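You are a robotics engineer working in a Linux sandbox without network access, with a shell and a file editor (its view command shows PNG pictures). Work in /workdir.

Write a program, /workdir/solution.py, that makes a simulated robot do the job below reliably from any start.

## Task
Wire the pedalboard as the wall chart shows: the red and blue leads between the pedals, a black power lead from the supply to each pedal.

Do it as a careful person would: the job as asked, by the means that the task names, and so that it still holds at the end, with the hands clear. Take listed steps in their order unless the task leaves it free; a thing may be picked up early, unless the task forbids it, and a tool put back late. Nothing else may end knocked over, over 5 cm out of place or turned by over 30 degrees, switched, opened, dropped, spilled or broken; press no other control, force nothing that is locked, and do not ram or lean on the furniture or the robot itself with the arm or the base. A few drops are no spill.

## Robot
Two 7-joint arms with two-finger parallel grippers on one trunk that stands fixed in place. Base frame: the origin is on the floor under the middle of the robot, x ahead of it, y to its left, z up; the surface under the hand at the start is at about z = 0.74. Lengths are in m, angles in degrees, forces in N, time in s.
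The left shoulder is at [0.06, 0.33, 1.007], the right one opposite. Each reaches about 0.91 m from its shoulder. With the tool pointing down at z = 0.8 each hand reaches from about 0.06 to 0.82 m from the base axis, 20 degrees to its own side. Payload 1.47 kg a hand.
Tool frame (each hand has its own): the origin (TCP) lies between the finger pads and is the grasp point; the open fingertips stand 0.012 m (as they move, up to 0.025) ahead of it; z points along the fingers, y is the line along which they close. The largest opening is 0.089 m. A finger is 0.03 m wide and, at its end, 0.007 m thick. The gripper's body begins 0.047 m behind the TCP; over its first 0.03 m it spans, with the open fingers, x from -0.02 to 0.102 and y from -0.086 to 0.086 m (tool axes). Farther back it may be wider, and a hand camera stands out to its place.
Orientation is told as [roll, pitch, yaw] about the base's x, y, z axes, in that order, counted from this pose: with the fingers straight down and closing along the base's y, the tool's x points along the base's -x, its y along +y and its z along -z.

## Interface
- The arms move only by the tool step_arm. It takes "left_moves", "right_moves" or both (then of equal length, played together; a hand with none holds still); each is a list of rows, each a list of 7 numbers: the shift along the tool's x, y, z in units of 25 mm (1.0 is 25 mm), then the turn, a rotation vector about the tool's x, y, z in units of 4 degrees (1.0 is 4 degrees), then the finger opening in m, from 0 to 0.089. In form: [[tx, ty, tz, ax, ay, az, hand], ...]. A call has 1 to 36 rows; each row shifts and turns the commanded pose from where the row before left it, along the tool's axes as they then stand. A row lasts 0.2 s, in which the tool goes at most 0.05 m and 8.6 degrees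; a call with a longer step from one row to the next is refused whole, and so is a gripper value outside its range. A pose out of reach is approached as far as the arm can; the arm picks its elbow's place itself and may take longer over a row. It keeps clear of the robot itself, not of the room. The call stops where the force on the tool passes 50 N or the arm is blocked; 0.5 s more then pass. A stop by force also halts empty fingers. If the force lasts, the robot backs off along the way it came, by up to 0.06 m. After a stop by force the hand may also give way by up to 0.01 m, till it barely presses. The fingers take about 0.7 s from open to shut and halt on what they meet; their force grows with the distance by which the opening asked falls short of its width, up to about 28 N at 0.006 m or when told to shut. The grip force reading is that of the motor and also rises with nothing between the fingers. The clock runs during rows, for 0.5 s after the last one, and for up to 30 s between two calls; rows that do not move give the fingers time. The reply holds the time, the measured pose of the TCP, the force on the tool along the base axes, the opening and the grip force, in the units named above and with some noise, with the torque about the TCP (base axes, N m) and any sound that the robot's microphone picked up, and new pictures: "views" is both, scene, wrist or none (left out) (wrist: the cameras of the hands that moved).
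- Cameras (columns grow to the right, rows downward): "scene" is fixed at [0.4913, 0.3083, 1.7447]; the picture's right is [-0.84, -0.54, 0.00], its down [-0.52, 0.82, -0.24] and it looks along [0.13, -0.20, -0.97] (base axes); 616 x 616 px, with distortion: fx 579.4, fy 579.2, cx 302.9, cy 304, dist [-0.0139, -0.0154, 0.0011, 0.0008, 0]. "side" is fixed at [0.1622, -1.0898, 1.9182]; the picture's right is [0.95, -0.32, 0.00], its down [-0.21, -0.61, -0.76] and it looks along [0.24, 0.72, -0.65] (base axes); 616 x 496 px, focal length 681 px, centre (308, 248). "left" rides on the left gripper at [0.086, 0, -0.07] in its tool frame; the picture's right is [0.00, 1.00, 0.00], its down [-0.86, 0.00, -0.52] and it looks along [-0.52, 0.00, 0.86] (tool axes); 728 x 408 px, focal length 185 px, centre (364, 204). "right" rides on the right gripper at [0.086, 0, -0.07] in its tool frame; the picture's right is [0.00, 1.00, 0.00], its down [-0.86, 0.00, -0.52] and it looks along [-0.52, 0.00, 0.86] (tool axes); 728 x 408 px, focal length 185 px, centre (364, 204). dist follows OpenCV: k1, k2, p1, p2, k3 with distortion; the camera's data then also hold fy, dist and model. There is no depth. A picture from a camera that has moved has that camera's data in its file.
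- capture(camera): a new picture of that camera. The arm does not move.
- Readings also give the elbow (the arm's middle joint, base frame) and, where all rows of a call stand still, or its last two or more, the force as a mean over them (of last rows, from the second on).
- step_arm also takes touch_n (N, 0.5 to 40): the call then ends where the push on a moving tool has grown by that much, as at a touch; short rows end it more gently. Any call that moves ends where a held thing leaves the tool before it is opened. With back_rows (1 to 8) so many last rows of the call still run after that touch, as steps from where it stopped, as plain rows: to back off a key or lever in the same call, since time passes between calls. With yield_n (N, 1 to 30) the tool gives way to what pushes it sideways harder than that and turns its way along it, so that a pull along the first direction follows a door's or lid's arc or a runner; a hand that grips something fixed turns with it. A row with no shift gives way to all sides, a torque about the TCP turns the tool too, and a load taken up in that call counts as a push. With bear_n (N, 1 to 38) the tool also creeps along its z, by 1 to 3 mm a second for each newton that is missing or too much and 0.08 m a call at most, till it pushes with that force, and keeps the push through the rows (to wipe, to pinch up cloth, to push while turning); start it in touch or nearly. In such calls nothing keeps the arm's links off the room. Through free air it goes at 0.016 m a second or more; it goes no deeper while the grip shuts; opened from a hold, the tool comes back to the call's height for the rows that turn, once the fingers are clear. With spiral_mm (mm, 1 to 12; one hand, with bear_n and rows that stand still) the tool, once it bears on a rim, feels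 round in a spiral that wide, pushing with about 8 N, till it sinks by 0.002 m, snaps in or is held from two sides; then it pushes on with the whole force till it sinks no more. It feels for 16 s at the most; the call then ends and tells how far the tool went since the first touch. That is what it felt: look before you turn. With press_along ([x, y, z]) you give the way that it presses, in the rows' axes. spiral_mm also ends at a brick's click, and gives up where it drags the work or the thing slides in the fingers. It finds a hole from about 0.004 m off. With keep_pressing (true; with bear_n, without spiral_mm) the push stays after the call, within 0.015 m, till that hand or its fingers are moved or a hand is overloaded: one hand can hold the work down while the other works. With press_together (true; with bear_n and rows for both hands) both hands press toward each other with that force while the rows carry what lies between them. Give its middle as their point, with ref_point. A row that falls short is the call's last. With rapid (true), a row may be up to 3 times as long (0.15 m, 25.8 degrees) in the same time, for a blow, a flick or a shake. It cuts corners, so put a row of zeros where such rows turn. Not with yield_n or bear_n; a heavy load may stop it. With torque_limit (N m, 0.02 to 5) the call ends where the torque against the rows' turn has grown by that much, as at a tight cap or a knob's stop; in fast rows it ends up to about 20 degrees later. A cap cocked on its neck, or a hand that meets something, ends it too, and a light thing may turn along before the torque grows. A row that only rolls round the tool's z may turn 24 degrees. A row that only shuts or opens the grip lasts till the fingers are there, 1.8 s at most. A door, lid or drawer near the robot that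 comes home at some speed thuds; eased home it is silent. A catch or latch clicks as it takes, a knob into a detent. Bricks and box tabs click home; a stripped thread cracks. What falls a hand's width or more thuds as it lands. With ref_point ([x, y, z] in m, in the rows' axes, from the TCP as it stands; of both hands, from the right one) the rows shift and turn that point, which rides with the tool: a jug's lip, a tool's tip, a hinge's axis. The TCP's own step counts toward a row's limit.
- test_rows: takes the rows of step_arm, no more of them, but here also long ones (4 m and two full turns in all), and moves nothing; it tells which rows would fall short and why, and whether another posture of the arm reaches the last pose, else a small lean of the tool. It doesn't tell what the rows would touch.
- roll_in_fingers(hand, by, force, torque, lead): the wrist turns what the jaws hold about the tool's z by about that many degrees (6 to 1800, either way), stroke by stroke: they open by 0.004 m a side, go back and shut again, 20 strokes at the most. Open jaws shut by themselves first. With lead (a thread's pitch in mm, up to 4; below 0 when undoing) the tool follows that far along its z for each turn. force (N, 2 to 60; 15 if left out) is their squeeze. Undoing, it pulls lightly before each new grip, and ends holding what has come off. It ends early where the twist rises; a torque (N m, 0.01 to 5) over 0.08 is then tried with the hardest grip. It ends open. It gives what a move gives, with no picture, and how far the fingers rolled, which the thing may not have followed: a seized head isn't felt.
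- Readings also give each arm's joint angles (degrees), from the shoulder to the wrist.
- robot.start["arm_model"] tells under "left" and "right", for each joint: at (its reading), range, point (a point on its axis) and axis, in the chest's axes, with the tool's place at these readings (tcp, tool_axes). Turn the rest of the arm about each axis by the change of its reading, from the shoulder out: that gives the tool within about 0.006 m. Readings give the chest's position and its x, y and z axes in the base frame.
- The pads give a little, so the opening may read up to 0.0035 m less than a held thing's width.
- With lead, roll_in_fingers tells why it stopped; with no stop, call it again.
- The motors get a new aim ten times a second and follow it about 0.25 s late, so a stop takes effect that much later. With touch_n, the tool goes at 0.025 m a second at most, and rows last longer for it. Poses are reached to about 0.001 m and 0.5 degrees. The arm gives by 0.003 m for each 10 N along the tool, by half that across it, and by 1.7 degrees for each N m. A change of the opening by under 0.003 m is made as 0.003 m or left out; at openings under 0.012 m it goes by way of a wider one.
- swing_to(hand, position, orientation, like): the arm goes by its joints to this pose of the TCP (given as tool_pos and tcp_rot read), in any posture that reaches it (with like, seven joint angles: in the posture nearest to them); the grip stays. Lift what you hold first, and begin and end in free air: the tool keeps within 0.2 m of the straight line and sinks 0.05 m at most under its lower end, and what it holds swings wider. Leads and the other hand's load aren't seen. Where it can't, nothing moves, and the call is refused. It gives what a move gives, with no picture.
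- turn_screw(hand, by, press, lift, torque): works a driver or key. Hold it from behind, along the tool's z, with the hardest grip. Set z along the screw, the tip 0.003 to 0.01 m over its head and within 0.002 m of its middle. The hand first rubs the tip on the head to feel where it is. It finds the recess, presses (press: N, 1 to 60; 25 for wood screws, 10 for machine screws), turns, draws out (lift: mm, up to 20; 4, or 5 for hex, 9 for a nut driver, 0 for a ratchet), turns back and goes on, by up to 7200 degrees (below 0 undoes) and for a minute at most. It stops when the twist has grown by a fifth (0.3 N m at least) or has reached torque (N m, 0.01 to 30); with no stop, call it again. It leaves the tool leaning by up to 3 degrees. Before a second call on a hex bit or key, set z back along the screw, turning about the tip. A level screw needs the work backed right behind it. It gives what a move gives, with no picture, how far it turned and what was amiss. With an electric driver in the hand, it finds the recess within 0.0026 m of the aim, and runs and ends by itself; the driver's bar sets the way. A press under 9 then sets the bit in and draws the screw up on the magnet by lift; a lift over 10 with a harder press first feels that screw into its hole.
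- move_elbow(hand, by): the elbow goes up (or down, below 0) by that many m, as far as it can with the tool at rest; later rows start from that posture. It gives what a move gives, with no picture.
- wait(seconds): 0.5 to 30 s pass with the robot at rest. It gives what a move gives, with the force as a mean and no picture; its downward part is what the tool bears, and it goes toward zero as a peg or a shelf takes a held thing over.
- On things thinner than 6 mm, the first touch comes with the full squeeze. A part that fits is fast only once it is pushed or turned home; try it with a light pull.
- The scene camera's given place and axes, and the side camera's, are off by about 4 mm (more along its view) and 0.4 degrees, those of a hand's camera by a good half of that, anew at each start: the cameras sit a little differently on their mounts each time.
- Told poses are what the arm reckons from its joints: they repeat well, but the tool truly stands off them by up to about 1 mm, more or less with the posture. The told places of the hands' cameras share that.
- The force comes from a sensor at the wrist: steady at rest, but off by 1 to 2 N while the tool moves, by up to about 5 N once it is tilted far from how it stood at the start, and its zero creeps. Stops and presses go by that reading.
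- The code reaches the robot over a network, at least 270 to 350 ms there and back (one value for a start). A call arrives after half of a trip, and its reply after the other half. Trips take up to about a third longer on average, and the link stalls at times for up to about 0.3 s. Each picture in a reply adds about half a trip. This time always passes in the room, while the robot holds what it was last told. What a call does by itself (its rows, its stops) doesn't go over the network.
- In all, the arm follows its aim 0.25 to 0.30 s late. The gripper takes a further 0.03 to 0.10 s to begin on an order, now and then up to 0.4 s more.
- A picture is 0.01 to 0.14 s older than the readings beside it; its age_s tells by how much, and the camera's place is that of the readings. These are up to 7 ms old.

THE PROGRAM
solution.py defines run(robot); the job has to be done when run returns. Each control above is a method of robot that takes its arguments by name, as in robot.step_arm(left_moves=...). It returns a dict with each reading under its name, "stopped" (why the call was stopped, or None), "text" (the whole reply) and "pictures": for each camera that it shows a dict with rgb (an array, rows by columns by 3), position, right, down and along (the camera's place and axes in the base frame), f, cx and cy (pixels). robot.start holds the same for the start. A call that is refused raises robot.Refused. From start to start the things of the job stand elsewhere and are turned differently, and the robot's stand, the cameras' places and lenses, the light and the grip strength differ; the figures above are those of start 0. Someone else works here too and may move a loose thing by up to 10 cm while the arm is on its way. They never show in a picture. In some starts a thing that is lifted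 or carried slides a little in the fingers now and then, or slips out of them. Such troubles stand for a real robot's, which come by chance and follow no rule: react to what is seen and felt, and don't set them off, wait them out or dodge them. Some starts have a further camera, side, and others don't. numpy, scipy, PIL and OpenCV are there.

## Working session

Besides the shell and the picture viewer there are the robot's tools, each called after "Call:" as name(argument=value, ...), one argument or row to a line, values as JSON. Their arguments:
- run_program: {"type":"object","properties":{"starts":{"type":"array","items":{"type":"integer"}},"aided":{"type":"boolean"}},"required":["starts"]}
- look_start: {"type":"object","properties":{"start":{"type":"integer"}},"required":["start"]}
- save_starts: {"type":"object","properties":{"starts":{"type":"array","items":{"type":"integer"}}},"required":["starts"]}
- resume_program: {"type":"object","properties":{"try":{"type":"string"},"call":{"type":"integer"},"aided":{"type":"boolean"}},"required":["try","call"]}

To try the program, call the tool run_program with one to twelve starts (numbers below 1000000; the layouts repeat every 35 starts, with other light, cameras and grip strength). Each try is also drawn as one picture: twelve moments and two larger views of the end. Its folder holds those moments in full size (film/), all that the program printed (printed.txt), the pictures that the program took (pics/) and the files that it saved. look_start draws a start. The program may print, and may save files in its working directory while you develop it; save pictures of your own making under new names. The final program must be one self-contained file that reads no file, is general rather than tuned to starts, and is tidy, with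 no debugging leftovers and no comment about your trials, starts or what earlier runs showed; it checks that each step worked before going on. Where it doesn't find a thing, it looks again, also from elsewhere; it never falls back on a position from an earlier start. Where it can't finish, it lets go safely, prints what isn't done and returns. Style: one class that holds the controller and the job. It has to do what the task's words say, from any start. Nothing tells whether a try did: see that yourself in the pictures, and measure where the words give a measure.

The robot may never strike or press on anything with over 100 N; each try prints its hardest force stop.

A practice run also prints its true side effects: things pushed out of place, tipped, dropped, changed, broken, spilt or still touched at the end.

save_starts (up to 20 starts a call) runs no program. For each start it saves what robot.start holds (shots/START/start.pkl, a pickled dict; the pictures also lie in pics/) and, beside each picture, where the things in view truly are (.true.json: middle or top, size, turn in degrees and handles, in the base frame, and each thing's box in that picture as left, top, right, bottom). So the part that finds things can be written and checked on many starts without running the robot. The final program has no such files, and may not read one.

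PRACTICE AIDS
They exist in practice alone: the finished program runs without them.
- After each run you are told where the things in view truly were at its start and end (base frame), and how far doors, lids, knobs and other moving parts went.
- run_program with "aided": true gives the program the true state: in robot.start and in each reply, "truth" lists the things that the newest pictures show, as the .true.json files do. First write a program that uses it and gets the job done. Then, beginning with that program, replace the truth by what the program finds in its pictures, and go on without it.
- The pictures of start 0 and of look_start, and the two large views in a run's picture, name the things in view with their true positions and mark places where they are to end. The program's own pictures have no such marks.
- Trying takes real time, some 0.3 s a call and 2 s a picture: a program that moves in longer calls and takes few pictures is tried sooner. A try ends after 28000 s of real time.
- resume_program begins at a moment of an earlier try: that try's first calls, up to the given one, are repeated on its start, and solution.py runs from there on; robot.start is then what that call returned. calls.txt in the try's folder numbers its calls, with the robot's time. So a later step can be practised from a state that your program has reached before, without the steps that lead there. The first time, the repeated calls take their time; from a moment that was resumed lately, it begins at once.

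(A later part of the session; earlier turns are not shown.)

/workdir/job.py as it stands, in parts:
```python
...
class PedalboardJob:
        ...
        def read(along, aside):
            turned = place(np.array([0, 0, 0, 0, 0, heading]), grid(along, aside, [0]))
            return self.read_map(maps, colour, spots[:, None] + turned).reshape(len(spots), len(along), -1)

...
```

```bash
cd /workdir && cat src/b_see*
```

```text
    # ------------------------------------------------------------------ pictures

    def views_of(self, reply):
        """The reply's pictures, each with a mask of what the camera's own hand leaves free."""
        views = []
        for name, picture in reply["pictures"].items():
            free = np.ones(picture["rgb"].shape[:2], np.float32)
            if name in SIDE:
                gap = 810 * reply[name + "_grip_width"]
                hand = np.array([(0, 204), (0, 131), (1.1 * gap - 5, 131), (0.9 * gap - 5, 66),
                                 (gap - 5, 16), (gap + 20, 16), (gap + 62, 81),
                                 (0.6 * gap + 175, 141), (270, 204)])
                for side in (1, -1):
                    corners = hand * [side, 1] + [picture["cx"], picture["cy"]]
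                    cv2.fillPoly(free, [corners.astype(np.int32)], 0)
            views.append(dict(
                name=name, rgb=picture["rgb"].astype(np.float32), free=free, mixes={},
                eye=np.array(picture["position"], float), f=picture["f"],
                axes=np.array([picture["right"], picture["down"], picture["along"]], float),
                centre=np.array([picture["cx"], picture["cy"]]) - 0.5))
        return views

    def project(self, view, points, mounts=None):
        """Pixels of points, with the camera's mounting error; far off for points behind it."""
        mount = (mounts or self.mounts).get(view["name"], np.zeros(6))
        axes = Rotation.from_rotvec(mount[3:]).as_matrix() @ view["axes"]
        ray = (points - view["eye"] - mount[:3] @ view["axes"]) @ axes.T
        return ray[..., :2] / np.maximum(ray[..., 2:], 1e-3) * view["f"] + view["centre"]

    def measure_edges(self, view, pose, mounts, reach):
        """Finds the board's outline in a picture, within reach (m) of where the pose puts it.

        Gives the points in view, the edge's pixel and normal at each, and a weight."""
        found = [(np.zeros((0, 3)), np.zeros((0, 2)), np.zeros((0, 2)), np.zeros(0))]
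        for mix, points, along, outward in self.board_outline(local(pose, view["eye"])):
            depth = (place(pose, points) - view["eye"]) @ view["axes"][2]
            if not (depth > 0.04).any():
                continue
            if mix not in view["mixes"]:
                view["mixes"][mix] = cv2.GaussianBlur(view["rgb"] @ np.float32(mix), (0, 0), 0.7)
            pixels, ahead, outside = (self.project(view, place(pose, points + 0.001 * step), mounts)
                                      for step in (0, along, outward))
            tangent = unit(ahead - pixels)
            normal = tangent[:, ::-1] * [1, -1]
            normal *= np.sign(((outside - pixels) * normal).sum(1, keepdims=True))
            span = max(2.5, reach * view["f"] / np.median(depth[depth > 0.04]))
            steps = np.arange(-span - 1, span + 1.01, 0.5)
            lines = pixels[:, None] + steps[:, None] * normal[:, None]
            profile = sum(sample(view["mixes"][mix], lines + k * tangent[:, None])
                          for k in (-1.2, 0, 1.2)) / 3
            fall, steps = profile[:, :-4] - profile[:, 4:], steps[2:-2]
            best = np.argmax(fall * np.exp(-0.5 * (steps / span) ** 2), 1).clip(1, len(steps) - 2)
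            before, peak, after = (fall[np.arange(len(best)), best + k] for k in (-1, 0, 1))
            shift = steps[best] + 0.25 * (before - after) / np.minimum(
                before - 2 * peak + after, -1e-6)
            is_edge = (peak >= before) & (peak >= after) & (peak > 4)
            weight = is_edge * peak / (abs(peak) + 12)
            seen = (depth > 0.04) & (sample(view["free"], lines).min(1) > 0.99)
            edge = pixels + (is_edge * shift)[:, None] * normal
            found.append((points[seen], edge[seen], normal[seen], weight[seen]))
        return [np.concatenate(part) for part in zip(*found)]

    def align(self, views, pose, calibrate):
        """Fits the board's pose to its edges, and with calibrate the hand cameras' mounting errors.

        Gives both, the number of outline points that agree, and their share of those in view."""
        hands = list(SIDE) if calibrate else []
        scale = np.r_[0.05, 0.05, 0, 0, 0, 10, np.tile([0.0025, 0.0025, 0.003, 0.004, 0.004, 0.004], len(hands))]
        start = np.r_[pose, np.zeros(6 * len(hands))]

        def unpack(state):
            values = start + scale * state
            return values[:6], dict(zip(hands, values[6:].reshape(-1, 6))) or self.mounts

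        def misses(state):
            fitted, mounts = unpack(state)
            return np.concatenate([((self.project(view, place(fitted, points), mounts) - edge) * normal).sum(1)
                                   for view, (points, edge, normal, _) in zip(views, edges)])

        state = np.zeros(len(scale))
        for reach in (0.008, 0.005, 0.004, 0.003, 0.002, 0.002):
            edges = [self.measure_edges(view, *unpack(state), reach) for view in views]
            weight, miss = np.concatenate([e[3] for e in edges]), misses(state)
            slope = np.stack([(misses(state + 1e-4 * step) - miss) / 1e-4
                              for step in np.eye(len(state))], 1)
            change = np.zeros(len(state))
            for _ in range(8):
                trust = weight / (1 + ((miss + slope @ change) / max(0.5, 150 * reach)) ** 2)
                change = -np.linalg.solve(slope.T @ (trust[:, None] * slope) + np.eye(len(state)),
                                          slope.T @ (trust * miss) + state)
            state += change
        agree = int(((abs(misses(state)) < 0.9) & (weight > 0)).sum())
        return *unpack(state), agree, agree / max(len(weight), 1)

    # ------------------------------------------------------------------ seeing the board

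    @staticmethod
    def board_outline(eye, names=tuple(UNITS)):
        """Points on the units' silhouettes as seen from eye, with directions along and out."""
        outline = []
        for name in names:
            box, mix = UNITS[name]
            facing = np.array([eye < box[0], eye > box[1]])
            points, along = [], []
            for a, i, j in itertools.product(range(3), (0, 1), (0, 1)):
                b, c = (a + 1) % 3, (a + 2) % 3
                if facing[i, b] != facing[j, c]:
                    count = int((box[1, a] - box[0, a]) / 0.007)
                    edge = np.linspace(box[0], box[1], count + 2)[1:-1]
                    edge[:, b], edge[:, c] = box[i, b], box[j, c]
                    points += list(edge)
                    along += [np.eye(3)[a]] * count
            points, along = np.array(points), np.array(along)
            shown = np.ones(len(points), bool)
            for other in set(UNITS) - {name}:
                cuts = (UNITS[other][0][:, None] + [[[-0.002]], [[0.002]]] - points) / (eye - points)
                enter, leave = cuts.min(0).max(1), cuts.max(0).min(1)
                shown &= (enter > leave) | (leave < 0)
            outward = unit(np.cross(along, points - eye))
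            outward *= np.sign(((points - box.mean(0)) * outward).sum(1, keepdims=True))
            outline.append((mix, points[shown], along[shown], outward[shown]))
        return outline

    def search_board(self, views):
        """The board's rough pose, from the green and the orange pedal side by side."""
        hues = []
        for view in views:
            logs = np.log(cv2.GaussianBlur(view["rgb"], (0, 0), 1.0) + 6)
            redness = logs[..., 0] - logs[..., 1]
            for name, hue in (("compressor", ramp(-redness, 0.15, 0.4)),
                              ("overdrive", ramp(redness, 0.5, 0.8))):
                hues.append((view, name, cv2.GaussianBlur((hue - 0.3) * view["free"], (0, 0), 1.0)))
        pose = np.array([0.65, 0.1, TABLE, 0, 0, 0])
        for fine, spans, steps in ((False, (0.3, 0.39, 42), (0.015, 0.015, 6)),
                                   (True, (0.045, 0.021, 21), (0.003, 0.003, 1.2))):
            xs, ys, yaws = (middle + np.arange(-span, span + 1e-6, step)
                            for middle, span, step in zip(pose[[0, 1, 5]], spans, steps))
            places = grid(xs, ys, [TABLE])
            score = np.zeros((len(yaws), len(places)))
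            for view, name, hue in hues:
                if fine:
                    _, rim, _, outward = self.board_outline(local(pose, view["eye"]), [name])[0]
                    points = np.r_[(rim - 0.004 * outward)[::2], (rim + 0.004 * outward)[::2]]
                    signs = np.repeat([1, -1], len(points) // 2)
                else:
                    low, high = UNITS[name][0]
                    points = low + grid((0.03, 0.25, 0.5, 0.9), (0.1, 0.5, 0.9), [1]) * (high - low)
                    signs = np.ones(len(points))
                for row, yaw in zip(score, yaws):
                    turned = place(np.array([0, 0, 0, 0, 0, yaw]), points)
                    row += warp(hue, self.project(view, places[:, None] + turned)) @ signs
            turn, spot = np.unravel_index(score.argmax(), score.shape)
            pose = np.r_[places[spot], 0, 0, yaws[turn]]
        return pose

    def fit_board(self, views, calibrate=False):
        """Updates the board's pose from these views, whether it has stayed or been moved."""
        fits = [self.align(views, guess, calibrate) for guess in (self.board, self.search_board(views))]
        pose, mounts, agree, share = fits[int(fits[1][2] > 1.2 * fits[0][2])]
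        self.fit_quality = [(a, round(s, 2), *(1e3 * (p - self.board)[:2]).round().tolist()) for p, _, a, s in fits]
        if agree < 20 or share < 0.25:
            raise Setback("the board was not found")
        self.board, self.mounts = pose, mounts

    # ------------------------------------------------------------------ seeing plugs

    def colour_maps(self, views, low, high, height=0.007):
        """How red, blue and black each cell between two corners looks, at a height over the table.

        The board is left out, and so are the plugs in it that stand over that height."""
        xs, ys = np.arange(low[0], high[0], CELL), np.arange(low[1], high[1], CELL)
        cells = np.stack(np.meshgrid(xs, ys, [TABLE + height], indexing="ij"), -1)[:, :, 0]
        disc = cv2.getStructuringElement(cv2.MORPH_ELLIPSE, (19, 19))
        sums, total = np.zeros((3, len(xs), len(ys))), 0.0
        for view in views:
            free = view["free"].copy()
            for near, far in [BOARD_SHADOW, *self.solids()] if height < SOCKET_HEIGHT else BOARD_SOLIDS:
                corners = place(self.board, grid((near[0], far[0]), np.linspace(near[1], far[1], 12),
                                                 (near[2], far[2])))
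                corners = corners[(corners - view["eye"]) @ view["axes"][2] > 0.015]
                if len(corners) > 2:
                    hull = cv2.convexHull(self.project(view, corners).astype(np.int32))
                    cv2.fillConvexPoly(free, hull, 0)
            pixels = self.project(view, cells)
            steep = ramp(unit(view["eye"] - cells)[..., 2], 0.3, 1.0)
            weight = (warp(free, pixels) > 0.99) * steep ** 4
            if weight.max() < 0.01:
                continue
            top = warp(cv2.GaussianBlur(view["rgb"], (0, 0), 0.5), pixels) + 2
            tints = top[weight > 0.2 * weight.max()]
            r, g, b = np.moveaxis(top / np.median(tints / tints[:, 1:2], 0), -1, 0)
            light = cv2.morphologyEx(cv2.GaussianBlur(g, (0, 0), 1.0), cv2.MORPH_CLOSE, disc)
            yellow = cv2.GaussianBlur(ramp((g - b) / (g + 0.1 * light), 0.3, 0.45), (0, 0), 2.0)
            cloth = cv2.morphologyEx(np.float32(yellow > 0.6), cv2.MORPH_CLOSE, disc)
            red, blue = ramp((r - g) / light, 0.15, 0.7), ramp((b - r) / light, 0.3, 0.8)
            black = ramp(1 - r / light, 0.2, 0.75) * (1 - blue)
            sums += weight * np.array([red, blue, black]) * (1 - cv2.dilate(cloth, np.ones((7, 7))))
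            total += weight
        maps = np.float32(sums / np.maximum(total, 1e-4))
        return dict(zip(PLUGS, maps), corner=np.array(low[:2]))

    def solids(self):
        """Boxes, in the board's axes, round the board and the plugs that sit in it."""
        boxes = list(BOARD_SOLIDS)
        for socket in self.seated:
            plug = PLUGS[socket.colour]
            size = np.array([plug["half"] + 0.005, plug["radius"], plug["radius"]])
            middle = np.array([FACE - size[0], socket.y, SOCKET_HEIGHT])
            boxes.append([middle - size, middle + size])
        return np.array(boxes)

    @staticmethod
    def read_map(maps, colour, points):
        return warp(maps[colour], ((points[..., :2] - maps["corner"]) / CELL)[..., ::-1])

    def plug_scores(self, maps, colour, spots, heading):
        """How well the map shows a plug's body, with a cable behind it, at each spot."""
        radius, half = PLUGS[colour]["radius"], PLUGS[colour]["half"]
        across = np.arange(-0.006, 0.0061, CELL)

        def read(along, aside):
            turned = place(np.array([0, 0, 0, 0, 0, heading]), grid(along, aside, [0]))
            return self.read_map(maps, colour, spots[:, None] + turned).reshape(len(spots), len(along), -1)

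        body, tail = np.linspace(0.002 - half, half - 0.002, 6), half + np.array([0.012, 0.019, 0.026, 0.033])
        parts = ((1.0, body, radius - 0.002), (-0.6, body, radius + 0.0045),
                 (-0.4, (half + 0.004, half + 0.007), 0.0045), (-0.25, (-half - 0.012, -half - 0.02), 0.0065))
        behind, ahead = (read(sign * tail, across).max(2).mean(1) for sign in (-1, 1))
        return (sum(share * read(along, (-aside, aside)).mean((1, 2)) for share, along, aside in parts)
                + 0.6 * np.minimum(behind - 0.7, 0) - 0.2 * ahead)

    def find_plugs(self, maps, colour):
        """Poses of the plugs of one colour that lie on the table, each with a score, best first."""
        radius, half = PLUGS[colour]["radius"], PLUGS[colour]["half"]
        solid = cv2.GaussianBlur(maps[colour], (0, 0), 0.003 / CELL)
        spots = np.argwhere(solid > 0.5)[:20000] * CELL + maps["corner"]
        if not len(spots):
            return []
        spots = np.c_[spots, np.full(len(spots), TABLE + radius)]
        headings = np.arange(0, 360, 6.0)
        scores = np.array([self.plug_scores(maps, colour, spots, heading) for heading in headings])
        best, plugs = scores.max(0), []
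        while best.max() > 0.2 and len(plugs) < 10:
            spot = best.argmax()
            plugs.append((np.r_[spots[spot], 0, 0, headings[scores[:, spot].argmax()]], best[spot]))
            apart = local(plugs[-1][0], spots)
            best[np.hypot(apart[:, 0] / (2.2 * half), apart[:, 1] / (1.6 * radius)) < 1] = 0
        return plugs

    def find_in_socket(self, maps, socket):
        """Where a plug that stands in the socket has its middle, and the score for that."""
        plug = PLUGS[socket.colour]
        offsets = grid(np.arange(-0.003, plug["pin"] + 0.003, 0.0005), (-0.001, 0, 0.001), [0])
        spots = place(self.before_board(plug["half"], socket.y, SOCKET_HEIGHT, 0, self.board[5]), -offsets)
        scores = self.plug_scores(maps, socket.colour, spots, self.board[5])
        return spots[scores.argmax()], scores.max()

    def trace(self, maps, colour, plug):
        """Follows a cable from its plug for a power lead's length, straight on at crossings.

        Gives poses along it that face the plug, and whether a cable was seen at each."""
        stride, bends = 0.005, grid(np.arange(-24, 25, 3), np.arange(-15, 16, 1.5))
        angles = np.radians(bends[:, :1] + bends[:, 1:] * np.arange(7))
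        arcs = stride * np.cumsum(np.exp(1j * angles), 1)
        effort = 0.0004 * bends[:, 0] ** 2 + 0.003 * bends[:, 1] ** 2
        heading = -np.exp(1j * np.radians(plug[5]))
        here, poses, seen = complex(*plug[:2]) + 0.02 * heading, [], []
        for _ in range(round((CABLE + 0.01) / stride)):
            ahead = here + heading * arcs
            cover = ramp(self.read_map(maps, colour, np.stack([ahead.real, ahead.imag], -1)), 0.1, 0.6)
            best = np.argmax(cover.mean(1) - effort)
            here, heading = ahead[best, 0], heading * arcs[best, 0] / stride
            poses.append([here.real, here.imag, plug[2], 0, 0, np.angle(-heading, deg=True)])
            seen.append(cover[best, 0] > 0.4)
        return np.array(poses), np.array(seen)

    def find_cable(self, maps, near):
        """The pose of a hidden power plug, close to near, behind which a cable is best seen."""
        tail = grid(np.arange(-0.065, -0.019, 0.003), [0], [0])
        changes = grid((-0.02, 0), np.arange(-0.024, 0.025, 0.003), [0], [0], [0], range(-45, 46, 9))
        return max((compose(near, change) for change in changes),
                   key=lambda pose: self.read_map(maps, "black", place(pose, tail)[None]).mean())

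    def find_front(self, view, plug):
        """Moves a power plug's pose along its axis to where the dark body meets the bright pin."""
        along = np.arange(-0.016, 0.0161, 0.0005)
        probes = place(plug, grid(POWER["half"] + 0.001 + along, np.linspace(-0.0045, 0.0045, 7), [0]))
        light = np.log(sample(view["rgb"][..., 0], self.project(view, probes)) + 10)
        rise = np.correlate(light.reshape(len(along), -1).mean(1), [-1] * 4 + [0] + [1] * 4)
        return shifted(plug, ahead=along[4 + rise.argmax()])
```

```bash
cd /workdir && sed -n 1,420p src/d_job*
```

```text
    # ------------------------------------------------------------------ looking round

    def lookouts(self, distance, shift, height=0.213, pitch=5, yaws=(180, -180)):
        """Poses from which the two hands' cameras see the board and the table before it."""
        left = min(0.17, 0.3 - self.board[1])
        return {"left": [self.before_board(distance, shift + left, height, pitch, yaws[0])],
                "right": [self.before_board(distance, shift - 0.2, height, pitch, yaws[1])]}

    def unfold(self):
        """Takes the hands apart, turning the way that their last joints allow, and home."""
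        paths = {}
        for hand, side in SIDE.items():
            yaw = self.aim[hand][5]
            paths[hand] = [np.array([0.46, 0.2 * side, 1.02, 0, 0, yaw + 45 * np.sign(180 * side - yaw)])]
        self.move(paths)
        return self.go_home()

    def calibrate(self):
        """Finds the board, and the hand cameras' mounting errors from two opposite views of it."""
        self.go_home()
        distance, shift = ((0.05, -0.03), (0.1, -0.08), (0.02, 0.0))[next(self.looks) % 3]
        views = self.look(self.lookouts(distance, shift, 0.17, 20))
        views += self.look(self.lookouts(distance + 0.035, shift, 0.185, 15, (40, -10)))
        self.fit_board(views, calibrate=True)
        self.note("calibrated", self.board, self.fit_quality, *self.mounts.values())
        return True

    def survey(self):
        """Updates the board's pose; gives pictures from over the sockets and from farther back."""
        self.go_home()
        self.opening = dict.fromkeys(SIDE, WIDE)
        back, shift = ((-0.02, -0.02), (0, 0), (0.03, -0.04))[next(self.looks) % 3]
        over = self.look(self.lookouts(0.1, shift))
        self.fit_board(over)
        return over, self.look(self.lookouts(0.19 + back, shift - 0.08))

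    def check_sockets(self, views):
        """Takes back sockets whose plug has come loose; gives the plugs that are only part way in."""
        maps = self.colour_maps(views, self.board[:2] - 0.3, self.board[:2] + 0.3, SOCKET_HEIGHT)
        part_way, seen = {}, []
        for socket in self.tries:
            spot, score = self.find_in_socket(maps, socket)
            gap = FACE - local(self.board, spot)[0] - PLUGS[socket.colour]["half"]
            seen.append("%.0f/%.2f" % (1e3 * gap, score))
            if score < -0.15 or (score > 0.45 and gap > 0.012):
                self.seated.discard(socket)
            if socket not in self.seated and score > (-0.1 if socket in self.caught else 0.45):
                part_way[socket] = spot
        self.note("sockets", self.board, *seen, self.fit_quality)
        return part_way

    # ------------------------------------------------------------------ choosing a plug

    def choose_patch_plugs(self, maps, socket, partner):
        plugs = self.find_plugs(maps, socket.colour)
        if partner in self.seated:
            anchor = self.before_board(0.015, partner.y, 0)
            return [plug for plug, _ in plugs if math.dist(plug[:2], anchor[:2]) < 0.23][:1]
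        plugs = [plug for plug, score in plugs[:2] if score > 0.6 * plugs[0][1]]
        return sorted(plugs, key=lambda plug: abs(local(self.board, plug[:3])[1] - socket.y + 0.05))

    def choose_power_plugs(self, maps, socket, partner):
        """A lead's first plug is one on the right; its second has to be known as the other end."""
        anchor, options = self.before_board(0.02, partner.y, 0)[:2], []
        for plug, score in self.find_plugs(maps, "black"):
            cable, seen = self.trace(maps, "black", plug)
            merit = 2 * min(score, 0.6) + seen.mean()
            merit -= 0.5 * sum(math.dist(plug[:2], blank[:2]) < 0.02 for blank in self.blanks)
            if partner in self.seated:
                ahead, left, _ = local(self.other_end, plug[:3])
                merit += 2.5 * ramp(math.hypot(ahead + 0.005, 2 * left), 0.06, 0.01)
                merit += ramp(math.dist(cable[-1, :2], anchor), 0.15, 0.05)
                merit -= 3 * any(math.dist(plug[:2], other[:2]) < 0.011 for other in self.strangers)
            else:
                merit += plug[0] - 1.5 * ramp(plug[1], 0.1, 0.2)
            options.append((merit, plug))
        self.note("merits", *["(%d %d) %.2f" % (*(1e3 * p[:2]), m) for m, p in sorted(options, key=lambda o: -o[0])])
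        merit, plug = max(options, key=lambda option: option[0], default=(0.0, None))
        if partner not in self.seated:
            return [plug] if options else []
        if merit < 2.5:
            self.crowded = True
            return [self.find_cable(maps, self.other_end)]
        self.other_end = plug
        return [plug]

    # ------------------------------------------------------------------ planning a grip and a way

    @staticmethod
    def hold_for(hand, colour, turn=180, lean=0.0):
        """A hold on the rear of a plug's body that keeps the fingertips off the table it lies on.

        Turned by 180 degrees, the hand has its camera on the side of the tip; it leans to the rear."""
        height = 0.0015 + 0.015 * math.sin(math.radians(lean)) - PLUGS[colour]["radius"]
        grip = compose(np.array([-0.006, 0, height, 0, -lean, 0]), np.array([0, 0, FINGERTIP, 0, 0, turn]))
        return Hold(hand, colour, grip)

    def hold_to_insert(self, socket):
        return self.hold_for(socket.hand, socket.colour, lean=6 * ramp(self.stretch(socket), 0.695, 0.725))

    def stretch(self, socket):
        """How far the socket is from the shoulder of the arm that plugs it."""
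        x, y = self.before_board(0.02, socket.y, 0)[:2]
        return math.dist((x, SIDE[socket.hand] * y), SHOULDER)

    @staticmethod
    def hand_at(hold, plug):
        """The pose of the hand when the plug that it holds has this pose."""
        pose = compose(plug, hold.grip)
        return np.r_[pose[:5], wrap(pose[5], 180 * SIDE[hold.hand])]

    @staticmethod
    def in_range(hand, pose):
        """Whether the hand reaches a pose, with its last joint in range and its camera off the wall."""
        ahead, outward = pose[:2] * [1, SIDE[hand]] - SHOULDER
        joint = SIDE[hand] * pose[5] - math.degrees(math.atan2(outward, ahead))
        return (math.hypot(ahead, outward) < REACH and 35 < joint < (345 if hand == "left" else 322)
                and pose[1] + np.interp(pose[5], (185, 235), (0.06, 0.11)) < WALL)

    def clear_roll(self, hold, plug):
        """The least roll round the plug with which the hand stays off the board, if any."""
        ahead, aside, over = CAMERA_HOUSING
        hull = [(x, side * (AJAR / 2 + thick), height) for side in (1, -1)
                for x in (-0.015, 0, 0.015) for height, thick in FINGER_FLANK]
        hull = np.r_[hull, grid((-ahead, -ahead / 2), (-aside, aside), [over])] - [0, 0, FINGERTIP]
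        boxes = self.solids()
        for roll in (0, 4, -4, 8, -8, 12, -12):
            hand = self.hand_at(hold, np.r_[plug[:3], roll, plug[4:]])
            points = local(self.board, place(hand, hull))[:, None]
            if np.maximum(boxes[:, 0] - points, points - boxes[:, 1]).max(2).min() > 0.003:
                return roll
        return None

    def on_bend(self, anchor, bend, height):
        """The pose of a patch lead's free plug when the cable bends by that angle from its socket."""
        reach = 0.2 * np.exp(1j * np.radians(bend) * np.linspace(-0.3, 1.2, 40).clip(0, 1)).mean()
        return self.before_board(reach.real, anchor.y - reach.imag, height, 0, self.board[5] + 180 + bend)

    def way_for(self, plug, socket, partner, direct):
        """Poses that take a plug, without straining its lead, toward the socket if direct, else
        to a spot on the table from which it can be taken there."""
        radius = PLUGS[socket.colour]["radius"]
        x, y, _ = local(self.board, plug[:3])
        way = [shifted(plug, up=0.02), np.r_[place(plug, [-0.02, 0, 0.07]), 0, 0, plug[5]]]
        if socket.colour != "black" and partner in self.seated:
            bend = wrap(plug[5] - self.board[5] - 180, 60 * np.sign(partner.y - y))
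            goal = (120 if direct else 55) * np.sign(partner.y - socket.y)
            bends = np.linspace(bend, goal, math.ceil(abs(goal - bend) / 40) + 1)[1:]
            way += [self.on_bend(partner, angle, 0.07) for angle in bends]
            return way if direct else way + [self.on_bend(partner, goal, radius)]
        if not direct:
            y += np.clip(plug[1], *((0.05, 0.3) if socket.hand == "left" else (-0.14, -0.04))) - plug[1]
            distance, heading = np.clip(FACE - x, 0.15, 0.22), 90 if wrap(plug[5]) > 0 else -90
            return way + [self.before_board(distance, y, height, 0, heading) for height in (0.07, radius)]
        if socket.colour != "black":
            return way + [self.before_board(0.125, socket.y - 0.09, 0.21, 0, 55)]
        return way

    def plan(self, plugs, socket, partner):
        """Chooses a plug and a hold, and tells whether the plug can go straight to the socket.

        For that the hand's camera has to be on the side of the tip, where it is over the board."""
        holds = [self.hold_to_insert(socket)] + self.plain_holds(socket.hand, socket.colour)
        for hold, plug in itertools.product(holds, plugs):
            way = self.way_for(plug, socket, partner, direct=hold is holds[0])
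            if (all(self.in_range(hold.hand, self.hand_at(hold, pose)) for pose in [plug] + way)
                    and self.clear_roll(hold, plug) is not None):
                return plug, hold, hold is holds[0]
        self.crowded = True
        raise Setback(f"the {socket.colour} plug cannot be gripped where it lies")

    def plain_holds(self, first, colour):
        hands = sorted(SIDE, key=lambda hand: hand != first)
        return [self.hold_for(hand, colour, turn) for hand in hands for turn in (0, 180)]

    # ------------------------------------------------------------------ picking up and carrying

    def measure_plug(self, plug, hold, tipped):
        """Looks at the plug from close by, from its side and along it.

        A patch plug is tipped onto its tip by a cable that comes down from a socket."""
        hand, colour = hold.hand, hold.colour
        self.opening[hand] = AJAR
        above = np.r_[self.hand_at(hold, plug)[:2], TABLE + 0.1, 0, 0, self.hand_at(hold, plug)[5]]
        asides = [above + [0, 0, 0, 0, 0, turn] for turn in (-90, 90)]
        asides = sorted((pose for pose in asides if self.in_range(hand, pose)),
                        key=lambda pose: abs(abs(pose[5]) - 170))
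        views = [self.look({hand: [pose]})[0] for pose in asides[:1] + [above]]
        maps = self.colour_maps(views, plug[:2] - 0.09, plug[:2] + 0.09)
        for seen, score in self.find_plugs(maps, colour):
            ahead, left, _ = local(plug, seen[:3])
            if score > 0.3 and abs(ahead) < 0.025 and abs(left) < 0.012 and abs(wrap(seen[5] - plug[5])) < 30:
                break
        else:
            self.blanks.append(plug)
            raise Setback(f"the {colour} plug is no longer there")
        if colour == "black":
            seen = self.find_front(views[0], seen)
        elif tipped:
            seen += [0, 0, 0.0018, 0, 7.5, 0]
        self.note("fits", plug, seen, score)
        roll = self.clear_roll(hold, seen)
        if roll is None:
            self.crowded = True
            raise Setback(f"the {colour} plug lies too close to the board")
        return seen + [0, 0, 0, roll, 0, 0]

    def pick_up(self, plug, hold):
        """Grips the plug's body with the fingertips just off the table, or over a cable beside it."""
        hand, colour = hold.hand, hold.colour
        lean = (AJAR / 2 + 0.007) * abs(math.sin(math.radians(plug[3])))
        goal = shifted(self.hand_at(hold, plug), up=max(lean - 0.0007, 0))
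        self.move({hand: [shifted(goal, up=0.05)]}, step=0.025)
        self.move({hand: [goal]}, step=0.003, free=False, touch_n=4)
        self.note("landed", goal, self.pose(hand) - goal)
        if local(goal, self.pose(hand)[:3])[2] > 0.0035:
            self.crowded = True
            raise Setback(f"the fingers landed on something beside the {colour} plug")
        for second in (False, True):
            if second:
                self.grip(hand, AJAR)
                self.move({hand: [shifted(goal, up=0.003)]})
            width = self.grip(hand, 0.0)
            self.note("grasp", plug, width)
            if -0.0015 < width - 2 * PLUGS[colour]["radius"] < 0.001:
                self.hold = hold._replace(grip=np.r_[local(plug, self.pose(hand)[:3]) * [1, 0, 1], hold.grip[3:]])
                return
        self.crowded = width > 2 * PLUGS[colour]["radius"]
        raise Setback(f"the grip on the {colour} plug is {1000 * width:.1f} mm wide")

    def carry(self, poses, **options):
        """Takes the held plug through these poses, and checks that it is still there."""
        hand, colour = self.hold.hand, self.hold.colour
        try:
            self.move({hand: [self.hand_at(self.hold, pose) for pose in poses]}, **options)
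        finally:
            if self.now[hand + "_grip_width"] < 2 * PLUGS[colour]["radius"] - 0.003:
                plug = self.held(self.pose(hand))
                self.way_back, self.other_end = [], np.r_[plug[:2], TABLE + POWER["radius"], 0, 0, plug[5]]
                raise Setback(f"the {colour} plug slipped out of the fingers")

    def let_go(self, hand):
        """Lays a plug that is still held down at the end of its way back, and lifts the open hand."""
        way, self.way_back = self.way_back[::-1], []
        try:
            if way[1:]:
                self.carry(way[:-1], step=0.02, free=False)
            if way:
                self.carry(way[-1:], step=0.003, free=False, touch_n=4)
        finally:
            if self.opening[hand] == 0:
                self.grip(hand, LOOSE)
            for low in sorted(SIDE, key=lambda other: other != hand):
                self.rise(low)

    def tug(self, socket, partner):
        """Draws the held power lead to the right till the left camera sees which plug follows, and
        that plug lies within reach of the left hand and of the socket."""
        def watch():
            views = self.views_of({**self.now, **self.robot.capture(camera="left")})
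            return self.colour_maps(views, (self.board[0] - 0.45, -0.2), (self.board[0] + 0.05, 0.56))

        anchor, before, stride = self.before_board(0.02, socket.y, 0), watch(), 0.05
        for _ in range(7):
            plug = self.way_back[-1] - [0, stride, 0, 0, 0, 0]
            if plug[1] < -0.46 or not self.in_range(socket.hand, self.hand_at(self.hold, plug)):
                break
            self.way_back.append(plug)
            self.carry([plug], step=0.02)
            followers, self.strangers, stride = [], [], 0.04
            for other, score in self.find_plugs(watch(), "black"):
                earlier = self.plug_scores(before, "black", other[:3] + 0.002 * grid((-1, 0, 1), (-1, 0, 1), [0]), other[5]).max()
                self.note("watch", other, score, earlier, math.dist(other[:2], plug[:2]))
                if earlier > score - 0.15:
                    self.strangers.append(other)
                elif score - max(earlier, 0) > 0.3 and 0.43 < math.dist(other[:2], plug[:2]) < 0.55:
                    followers.append(other)
            if followers:
                self.other_end = followers[0]
                excess = max(math.dist(self.other_end[:2], anchor[:2]) - 0.455, self.other_end[1] - 0.36)
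                self.note("follower", self.other_end, excess)
                if excess < 0:
                    return
                stride = excess + 0.012
        raise Setback("no plug was seen to follow the black lead")

    def pull_clear(self, maps, plug, socket):
        """Parts a crowded plug from its neighbours: takes its cable where there is room for the
        fingers and draws it out. A power plug that crowds a patch plug goes in its stead."""
        colour = socket.colour
        for other, score in self.find_plugs(maps, "black") if colour != "black" else ():
            if score > 0.4 and math.dist(other[:2], plug[:2]) < 0.045:
                plug, colour = other, "black"
                break
        beside = grid(np.linspace(-0.021, 0.021, 8), np.outer((-1, 1), np.arange(0.007, 0.02, 0.003)).flat, [0])
        options = []
        for spot, seen in list(zip(*self.trace(maps, colour, plug)))[6:30]:
            (x, y, height), length = local(self.board, spot[:3]), math.dist(spot[:2], plug[:2])
            out = self.before_board(FACE - x if FACE - x > 0.13 else 0.15 + 0.6 * length, y, height, 0, spot[5])
            way = [spot, out, shifted(out, ahead=-0.07)]
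            clutter = sum(self.read_map(maps, kind, place(spot, beside)[None]).mean() for kind in PLUGS)
            options += [(clutter + length, length, hold, way)
                        for hold in self.plain_holds(socket.hand, colour)
                        if seen and all(self.in_range(hold.hand, self.hand_at(hold, pose))
                                        and self.clear_roll(hold, pose) == 0 for pose in way)][:1]
        if not options:
            return False
        _, length, hold, way = min(options, key=lambda option: option[0])
        hand, spot = hold.hand, way[0]
        low, *way = (self.hand_at(hold, pose) for pose in way)
        self.note("pull", plug, spot, hand, len(options))
        self.make_room(hand)
        self.opening[hand] = LOOSE
        try:
            self.move({hand: [shifted(low, up=0.12), shifted(low, up=0.02)]}, step=0.03)
            self.move({hand: [shifted(low, up=-0.001)]}, step=0.003, free=False, touch_n=4)
            self.note("pulling", self.pose(hand) - low)
            width = self.grip(hand, 0.0)
            self.note("pulling", width)
            if width < 0.001:
                raise Setback(f"the fingers missed the {colour} cable")
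            self.move({hand: [shifted(low, up=0.01)]})
            self.move({hand: [shifted(pose, up=0.01) for pose in way]}, step=0.005, free=False, touch_n=5)
            self.note("pulled", self.pose(hand) - way[-1], self.now[hand + "_grip_width"])
            end = self.pose(hand)[:2]
            toward = unit(plug[:2] - end)
            self.other_end = np.r_[end + length * toward, plug[2], 0, 0, math.degrees(math.atan2(*toward[::-1]))]
        finally:
            self.let_go(hand)
        return True

    # ------------------------------------------------------------------ plugging in

    def at_socket(self, socket, depth, height=SOCKET_HEIGHT):
        """A plug's pose with its tip that deep in the socket, rolled toward a far shoulder."""
        plug = PLUGS[socket.colour]
        pose = self.before_board(plug["half"] + plug["pin"] - depth, socket.y, height, 0, self.board[5])
        pose[3] = -20 * SIDE[socket.hand] * ramp(self.stretch(socket), 0.67, 0.71)
        return pose

    def bring_over(self, socket):
        """Takes the hand to a spot over and before the socket, and checks the board from there."""
        for _ in range(3):
            ready = self.at_socket(socket, -0.015, 0.09)
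            self.carry([ready], step=0.03, views="wrist")
            self.fit_board(self.views_of(self.now))
            self.note("refit", self.board, self.at_socket(socket, -0.015, 0.09) - ready, self.fit_quality)
            if math.dist(ready[:3], self.at_socket(socket, -0.015, 0.09)[:3]) < 0.015:
                return ready
        raise Setback("the board does not stay in one place")

    def held(self, pose):
        """The pose of the plug in a hand that has this pose."""
        return compose(pose, inverse(self.hold.grip))

    def progress(self, socket):
        """How deep the plug is in the socket, and how far left and up of it, going by the hand."""
        spot = local(self.at_socket(socket, 0), self.held(self.pose(socket.hand))[:3])
        self.note("at", (1e3 * spot).round(1), self.force(socket.hand), self.now.get("heard") or "",
                  (self.now["stopped"] or "")[28:60])
        return spot

    def push(self, socket, depth, step=0.003, **options):
        """Aims the plug straight on to that depth."""
        mouth, plug = self.at_socket(socket, 0), self.held(self.aim[socket.hand])
        plug[:3] = place(mouth, [depth, *local(mouth, plug[:3])[1:]])
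        self.carry([plug], step=step, free=False, **options)
        self.listen(socket)

    def ease(self, back=0.0):
        """Takes the load off the plug, and draws it back by that much."""
        self.carry([shifted(self.held(self.pose(self.hold.hand)), ahead=-back)], free=False)

    def listen(self, socket):
        if "snap" in (self.now.get("heard") or ""):
            self.seated.add(socket)

    def find_mouth(self, socket):
        """Brings the tip into the socket, feeling round for it where it meets the rim."""
        hand, idle = socket.hand, self.force(socket.hand)
        self.push(socket, PLUGS[socket.colour]["pin"] + 0.003, touch_n=5)
        depth = self.progress(socket)[0]
        if depth < 0.005 and socket not in self.seated:
            self.now = self.robot.step_arm(**{hand + "_moves": [[0.0] * 7] * 3}, bear_n=6, spiral_mm=6,
                                           press_along=[1, 0, 0])
            self.aim[hand] = self.pose(hand) - np.r_[self.force(hand) - idle, 0, 0, 0] / STIFFNESS
            self.listen(socket)
            if self.progress(socket)[0] < min(depth + 0.0015, 0.003) and socket not in self.seated:
                raise Setback(f"the plug did not find {socket.name}")

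    def slide_in(self, socket):
        """Levels a patch plug whose tip is in the mouth, and slides it in up to the catch.

        The hand stands higher or lower than planned mostly because the plug is tilted in it."""
        depth, left, up = self.progress(socket)
        level = shifted(self.at_socket(socket, depth), left=left, up=0.25 * up)
        level[4] = -math.degrees(0.75 * up / 0.04)
        self.carry([level], free=False)
        self.push(socket, PATCH["pin"], touch_n=7)
        if self.progress(socket)[0] < 0.006:
            raise Setback(f"the plug binds in the mouth of {socket.name}")

    def hold_board(self, socket):
        """Presses the board down with the shut right hand on the supply, clear of the left hand."""
        top = self.before_board(-0.03, min(-0.15, socket.y - 0.19), UNITS["supply"][0][1, 2], 0, self.board[5])
        top[3:5] = 10, -20 * ramp(math.dist(top[:2] * [1, -1], SHOULDER), 0.66, 0.76)
        touch = self.hand_at(Hold("right", None, np.array([0, 0, FINGERTIP, 0, 0, 180])), top)
        self.opening["right"] = 0.0
        self.move({"right": [touch + [0, 0, height, 0, 0, 0] for height in (0.1, 0.015)]})
        self.move({"right": [touch - [0, 0, 0.02, 0, 0, 0]]}, step=0.004, free=False, touch_n=4)
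        self.note("holding", touch, self.pose("right") - touch)
        if not self.now["stopped"]:
            raise Setback("the right hand did not find the top of the supply")
        down = -(axes_of(self.pose("right")) @ TOOL)[2]
        self.now = self.robot.step_arm(right_moves=[[0.0] * 7] * 3, bear_n=28, keep_pressing=True,
                                       press_along=down.tolist())
        self.aim["right"] = self.pose("right")
        self.note("holding", self.pose("right") - touch, self.force("right"), self.now["stopped"])

    def press_home(self, socket):
```

```bash
cd /workdir && sed -n 421,900p src/d_job*; cat src/dev1*; cat nt.sh mk.py
```

```text
        """Takes the plug past the catch with a quick push, against which the board stays put;
        for the stiffer catch of a patch plug the other hand holds it down."""
        plug = PLUGS[socket.colour]
        if plug is PATCH and socket not in self.seated:
            self.hold_board(socket)
        for share in (1.0, 0.5, 0.5):
            if socket not in self.seated:
                goal = max(self.progress(socket)[0] + share * plug["catch"], plug["pin"]) + 0.006
                self.ease(back=0.003)
                self.push(socket, goal, step=0.05)
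                self.progress(socket)
                self.note("holding", self.force("right"))
                self.ease()

    def insert(self, socket):
        """Plugs the held plug in. Where that fails it is drawn out again, unless the catch holds it."""
        self.carry([self.at_socket(socket, -0.013), self.at_socket(socket, -0.008)], step=0.015)
        self.way_back.append(self.at_socket(socket, -0.015))
        self.find_mouth(socket)
        if socket.colour != "black" and socket not in self.seated:
            self.slide_in(socket)
        self.press_home(socket)
        if socket not in self.seated:
            self.push(socket, -0.01, touch_n=5)
            self.progress(socket)
            if self.now["stopped"]:
                self.caught.add(socket)
                self.way_back = []
            raise Setback(f"the plug did not snap into {socket.name}")
        self.way_back = []

    # ------------------------------------------------------------------ the job

    def make_room(self, hand):
        self.move({idle: [HOME[idle][0]] for idle in SIDE if idle != hand})

    def connect(self, views, socket, partner):
        """One try at plugging one end of a lead into a socket; partner is the other end's socket."""
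        maps = self.colour_maps(views, (self.board[0] - 0.45, -0.5), (self.board[0] + 0.05, 0.56))
        choose = self.choose_power_plugs if socket.colour == "black" else self.choose_patch_plugs
        plugs = choose(maps, socket, partner)
        crowded, self.crowded = self.crowded, False
        if not plugs:
            raise Setback(f"no loose {socket.colour} plug is in sight")
        cramped = socket.colour == "black" and self.clear_roll(self.hold_to_insert(socket), plugs[0]) != 0
        if (crowded or cramped) and self.pull_clear(maps, plugs[0], socket):
            return
        plug, hold, direct = self.plan(plugs, socket, partner)
        self.note("plan", plug, hold.hand, hold.grip[3:].round(1), direct)
        self.make_room(hold.hand)
        try:
            plug = self.measure_plug(plug, hold, tipped=partner in self.seated)
            self.pick_up(plug, hold)
            way = self.way_for(plug, socket, partner, direct)
            if direct:
                self.way_back = [plug] + way
                self.carry(way, step=0.03)
                if socket.colour == "black" and partner not in self.seated:
                    self.tug(socket, partner)
                self.way_back.append(self.bring_over(socket))
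                self.insert(socket)
            else:
                self.way_back, self.other_end = way[:-3:-1], way[-1]
                self.carry(way[:-1], step=0.03)
        finally:
            self.let_go(hold.hand)

    def finish(self, socket, spot):
        """Grips a plug that hangs part way in its socket, levels it and presses it home."""
        hand, plug = socket.hand, PLUGS[socket.colour]
        self.hold = self.hold_to_insert(socket)
        self.caught.discard(socket)
        self.make_room(hand)
        self.opening[hand] = LOOSE
        try:
            self.bring_over(socket)
            depth = min(local(self.at_socket(socket, 0), spot)[0], plug["pin"] - plug["catch"])
            self.pick_up(self.at_socket(socket, depth) - [0, 0, 0.0013, 0, 3, 0], self.hold)
            self.caught.add(socket)
            self.carry([self.at_socket(socket, depth)], free=False)
            self.press_home(socket)
        finally:
            self.let_go(hand)

    def advance(self):
        """Looks at the table and works at the first open socket; tells whether the work is over."""
        over, before = self.survey()
        part_way = self.check_sockets(over)
        for lead in WIRING:
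            socket, partner = sorted(lead, key=lambda socket: socket in self.seated)
            if socket not in self.seated:
                if self.tries[socket] == TRIES:
                    break
                self.tries[socket] += 1
                self.note("socket", socket.name)
                if socket in part_way:
                    self.finish(socket, part_way[socket])
                else:
                    self.connect(over + before, socket, partner)
                return False
        return True

    def repeat(self, step, times):
        """Does a step till it tells that it is done, going on after setbacks."""
        for _ in range(times):
            try:
                if step():
                    return True
            except (Setback, self.robot.Refused) as setback:
                print(f"Setback: {str(setback)[:110]}")
                self.note("SETBACK", str(setback)[:110])
        return False

    def work(self):
        checked = self.repeat(self.unfold, 2) and self.repeat(self.calibrate, 4) and self.repeat(self.advance, 60)
        self.repeat(self.go_home, 3)
        missing = [socket.name for lead in WIRING for socket in lead if socket not in self.seated]
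        if missing:
            print("Not done: no plug is home in", ", ".join(missing))
        else:
            print("All ten plugs are home." if checked else "Not done: the last check of the plugs.")
    def note(self, *what):
        def short(v):
            if isinstance(v, np.ndarray) and len(v) == 6:
                return "[" + " ".join("%.1f" % x for x in v * [1e3, 1e3, 1e3, 1, 1, 1]) + "]"
            return "%.4f" % v if isinstance(v, float) else str(v)
        with open("notes.txt", "a") as f:
            f.write("%d t=%.0f " % (self.robot.count, self.now["time_s"]) + " ".join(map(short, what)) + "\n")


class Logged:
    def __init__(self, robot):
        self.inner, self.start, self.Refused, self.count = robot, robot.start, robot.Refused, 0
        self.write("start", {}, robot.start)

    def write(self, name, args, reply):
        import json
        entry = {k: v for k, v in reply.items() if k != "pictures"}
        entry.update(call=name, n=self.count, args=args, pics=list(reply.get("pictures", {})))
        with open("log.jsonl", "a") as f:
            f.write(json.dumps(entry, default=lambda v: np.asarray(v).tolist()) + "\n")

    def __getattr__(self, name):
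        def call(**args):
            reply = getattr(self.inner, name)(**args)
            self.count += 1
            self.write(name, args, reply)
            return reply
        return call


def run(robot):
    job = PedalboardJob(Logged(robot))
    job.work()
    print("time", job.now["time_s"])
#!/bin/bash
# nt.sh RUN START [filter]
grep -v -E " (${3:-landed|merits|plan|fits|grasp|sockets|refit}) " /workdir/runs/$(printf %03d $1)_start$2/notes.txt | sed 's/)*: the force on the tool changed.*/T/; s/)*: it sank and bears again, or i.*/S/; s/ 740.0 0.0 0.0//; s/ 0.0 0.0 0.0//; s/  */ /g' | uniq | cut -c1-150
import sys,glob
parts=['a_head','a_init','b_see','c_move','d_job']+sys.argv[2:]
import os
open(sys.argv[1],'w').write(''.join(open(f'/workdir/src/{p}.py').read() for p in parts if os.path.exists(f'/workdir/src/{p}.py')))
```

```bash
cd /workdir && python mk.py job.py && python mk.py solution.py dev1 && python -c "import ast;ast.parse(open('solution.py').read())" && echo ok
```

```text
ok
```

Call:
run_program(
  starts=[187,189],
  aided=true,
)

```text
start 187: the program ran to its end; ended at 644 s after 283 calls; force stops 3, the hardest at 50 N; side effects: none; picture: runs/024_start187/film.png
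truly, at the start (base frame, m): red patch lead middle [0.57, 0.275, 0.744]; red patch plug middle [0.57, 0.383, 0.747], turned -2.0 degrees; red patch plug middle [0.57, 0.167, 0.747], turned -5.0 degrees; blue patch lead middle [0.616, -0.076, 0.744]; blue patch plug middle [0.593, 0.029, 0.747], turned 16.0 degrees; blue patch plug middle [0.64, -0.182, 0.747], turned 10.0 degrees; power lead middle [0.524, 0.185, 0.742]; power plug middle [0.524, 0.441, 0.746], turned 0.0 degrees; power plug middle [0.521, -0.071, 0.746], turned 180.0 degrees; power lead middle [0.593, 0.072, 0.742]; power plug middle [0.625, 0.325, 0.746], turned -7.0 degrees; power plug middle [0.56, -0.182, 0.746], turned 173.0 degrees; power lead middle [0.464, 0.102, 0.742]; power plug middle [0.418, 0.354, 0.746], turned 10.0 degrees; power plug middle [0.508, -0.15, 0.746], turned -170.0 degrees; polishing cloth middle [0.597, -0.315, 0.752], its own corners [[0.548, -0.215, 0.742], [0.492, -0.39, 0.741], [0.696, -0.408, 0.741], [0.689, -0.222, 0.741]], 44% lying open
truly, at the end (base frame, m): red patch lead middle [0.619, 0.247, 0.776]; red patch plug middle [0.686, 0.229, 0.782], turned 92.0 degrees; red patch plug middle [0.683, 0.281, 0.782], turned 94.0 degrees; blue patch lead middle [0.601, 0.126, 0.764]; blue patch plug middle [0.589, 0.209, 0.77], turned 4.0 degrees; blue patch plug middle [0.692, 0.111, 0.782], turned -87.0 degrees; power lead middle [0.5, 0.182, 0.742]; power plug middle [0.522, 0.435, 0.746], turned -15.0 degrees; power plug middle [0.522, -0.071, 0.746], turned -177.0 degrees; power lead middle [0.565, 0.062, 0.75]; power plug middle [0.614, 0.285, 0.746], turned -40.0 degrees; power plug middle [0.693, -0.08, 0.782], turned -85.0 degrees; power lead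 middle [0.45, 0.1, 0.742]; power plug middle [0.42, 0.353, 0.746], turned 8.0 degrees; power plug middle [0.509, -0.146, 0.746], turned -163.0 degrees; polishing cloth middle [0.597, -0.315, 0.752], its own corners [[0.548, -0.215, 0.742], [0.492, -0.39, 0.741], [0.696, -0.408, 0.741], [0.689, -0.222, 0.741]], 44% lying open
Setback: the plug did not snap into compressor OUT
Setback: the board was not found
Setback: the blue plug lies too close to the board
Setback: the plug binds in the mouth of compressor OUT
Setback: the blue plug is no longer there
Setback: the blue plug is no longer there
Setback: the blue plug is no longer there
Not done: no plug is home in compressor OUT, tuner 9V, supply 2, compressor 9V, supply 1, overdrive 9V
time 643.8

start 189: the program ran to its end; ended at 666 s after 267 calls; force stops 0; side effects: none; picture: runs/024_start189/film.png
truly, at the start (base frame, m): red patch lead middle [0.597, 0.269, 0.744]; red patch plug middle [0.583, 0.376, 0.747], turned 5.0 degrees; red patch plug middle [0.611, 0.162, 0.747], turned 2.0 degrees; blue patch lead middle [0.599, -0.036, 0.744]; blue patch plug middle [0.612, 0.071, 0.747], turned -9.0 degrees; blue patch plug middle [0.587, -0.143, 0.747], turned -13.0 degrees; power lead middle [0.506, 0.07, 0.742]; power plug middle [0.518, 0.325, 0.746], turned -3.0 degrees; power plug middle [0.49, -0.185, 0.746], turned 176.0 degrees; power lead middle [0.485, 0.142, 0.745]; power plug middle [0.475, 0.395, 0.746], turned 1.0 degrees; power plug middle [0.573, -0.085, 0.746], turned -133.0 degrees; power lead middle [0.424, 0.069, 0.742]; power plug middle [0.397, 0.323, 0.746], turned 6.0 degrees; power plug middle [0.448, -0.186, 0.746], turned -174.0 degrees; polishing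 cloth middle [0.597, -0.315, 0.752], its own corners [[0.548, -0.215, 0.742], [0.492, -0.39, 0.741], [0.696, -0.408, 0.741], [0.689, -0.222, 0.741]], 44% lying open
truly, at the end (base frame, m): red patch lead middle [0.585, 0.201, 0.781]; red patch plug middle [0.654, 0.183, 0.782], turned -83.0 degrees; red patch plug middle [0.648, 0.235, 0.782], turned -84.0 degrees; blue patch lead middle [0.598, 0.079, 0.777]; blue patch plug middle [0.661, 0.117, 0.782], turned -83.0 degrees; blue patch plug middle [0.667, 0.065, 0.782], turned -83.0 degrees; power lead middle [0.542, 0.009, 0.758]; power plug middle [0.649, 0.149, 0.782], turned -89.0 degrees; power plug middle [0.675, -0.091, 0.782], turned 94.0 degrees; power lead middle [0.579, 0.062, 0.757]; power plug middle [0.636, 0.266, 0.782], turned 96.0 degrees; power plug middle [0.679, -0.125, 0.782], turned 98.0 degrees; power lead middle [0.537, -0.035, 0.76]; power plug middle [0.662, 0.032, 0.782], turned -85.0 degrees; power plug middle [0.672, -0.058, 0.782], turned -75.0 degrees; polishing cloth middle [0.597, -0.315, 0.752], its own corners [[0.548, -0.215, 0.742], [0.492, -0.39, 0.741], [0.696, -0.408, 0.741], [0.689, -0.222, 0.741]], 44% lying open
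Setback: the fingers landed on something beside the red plug
All ten plugs are home.
time 665.8
```

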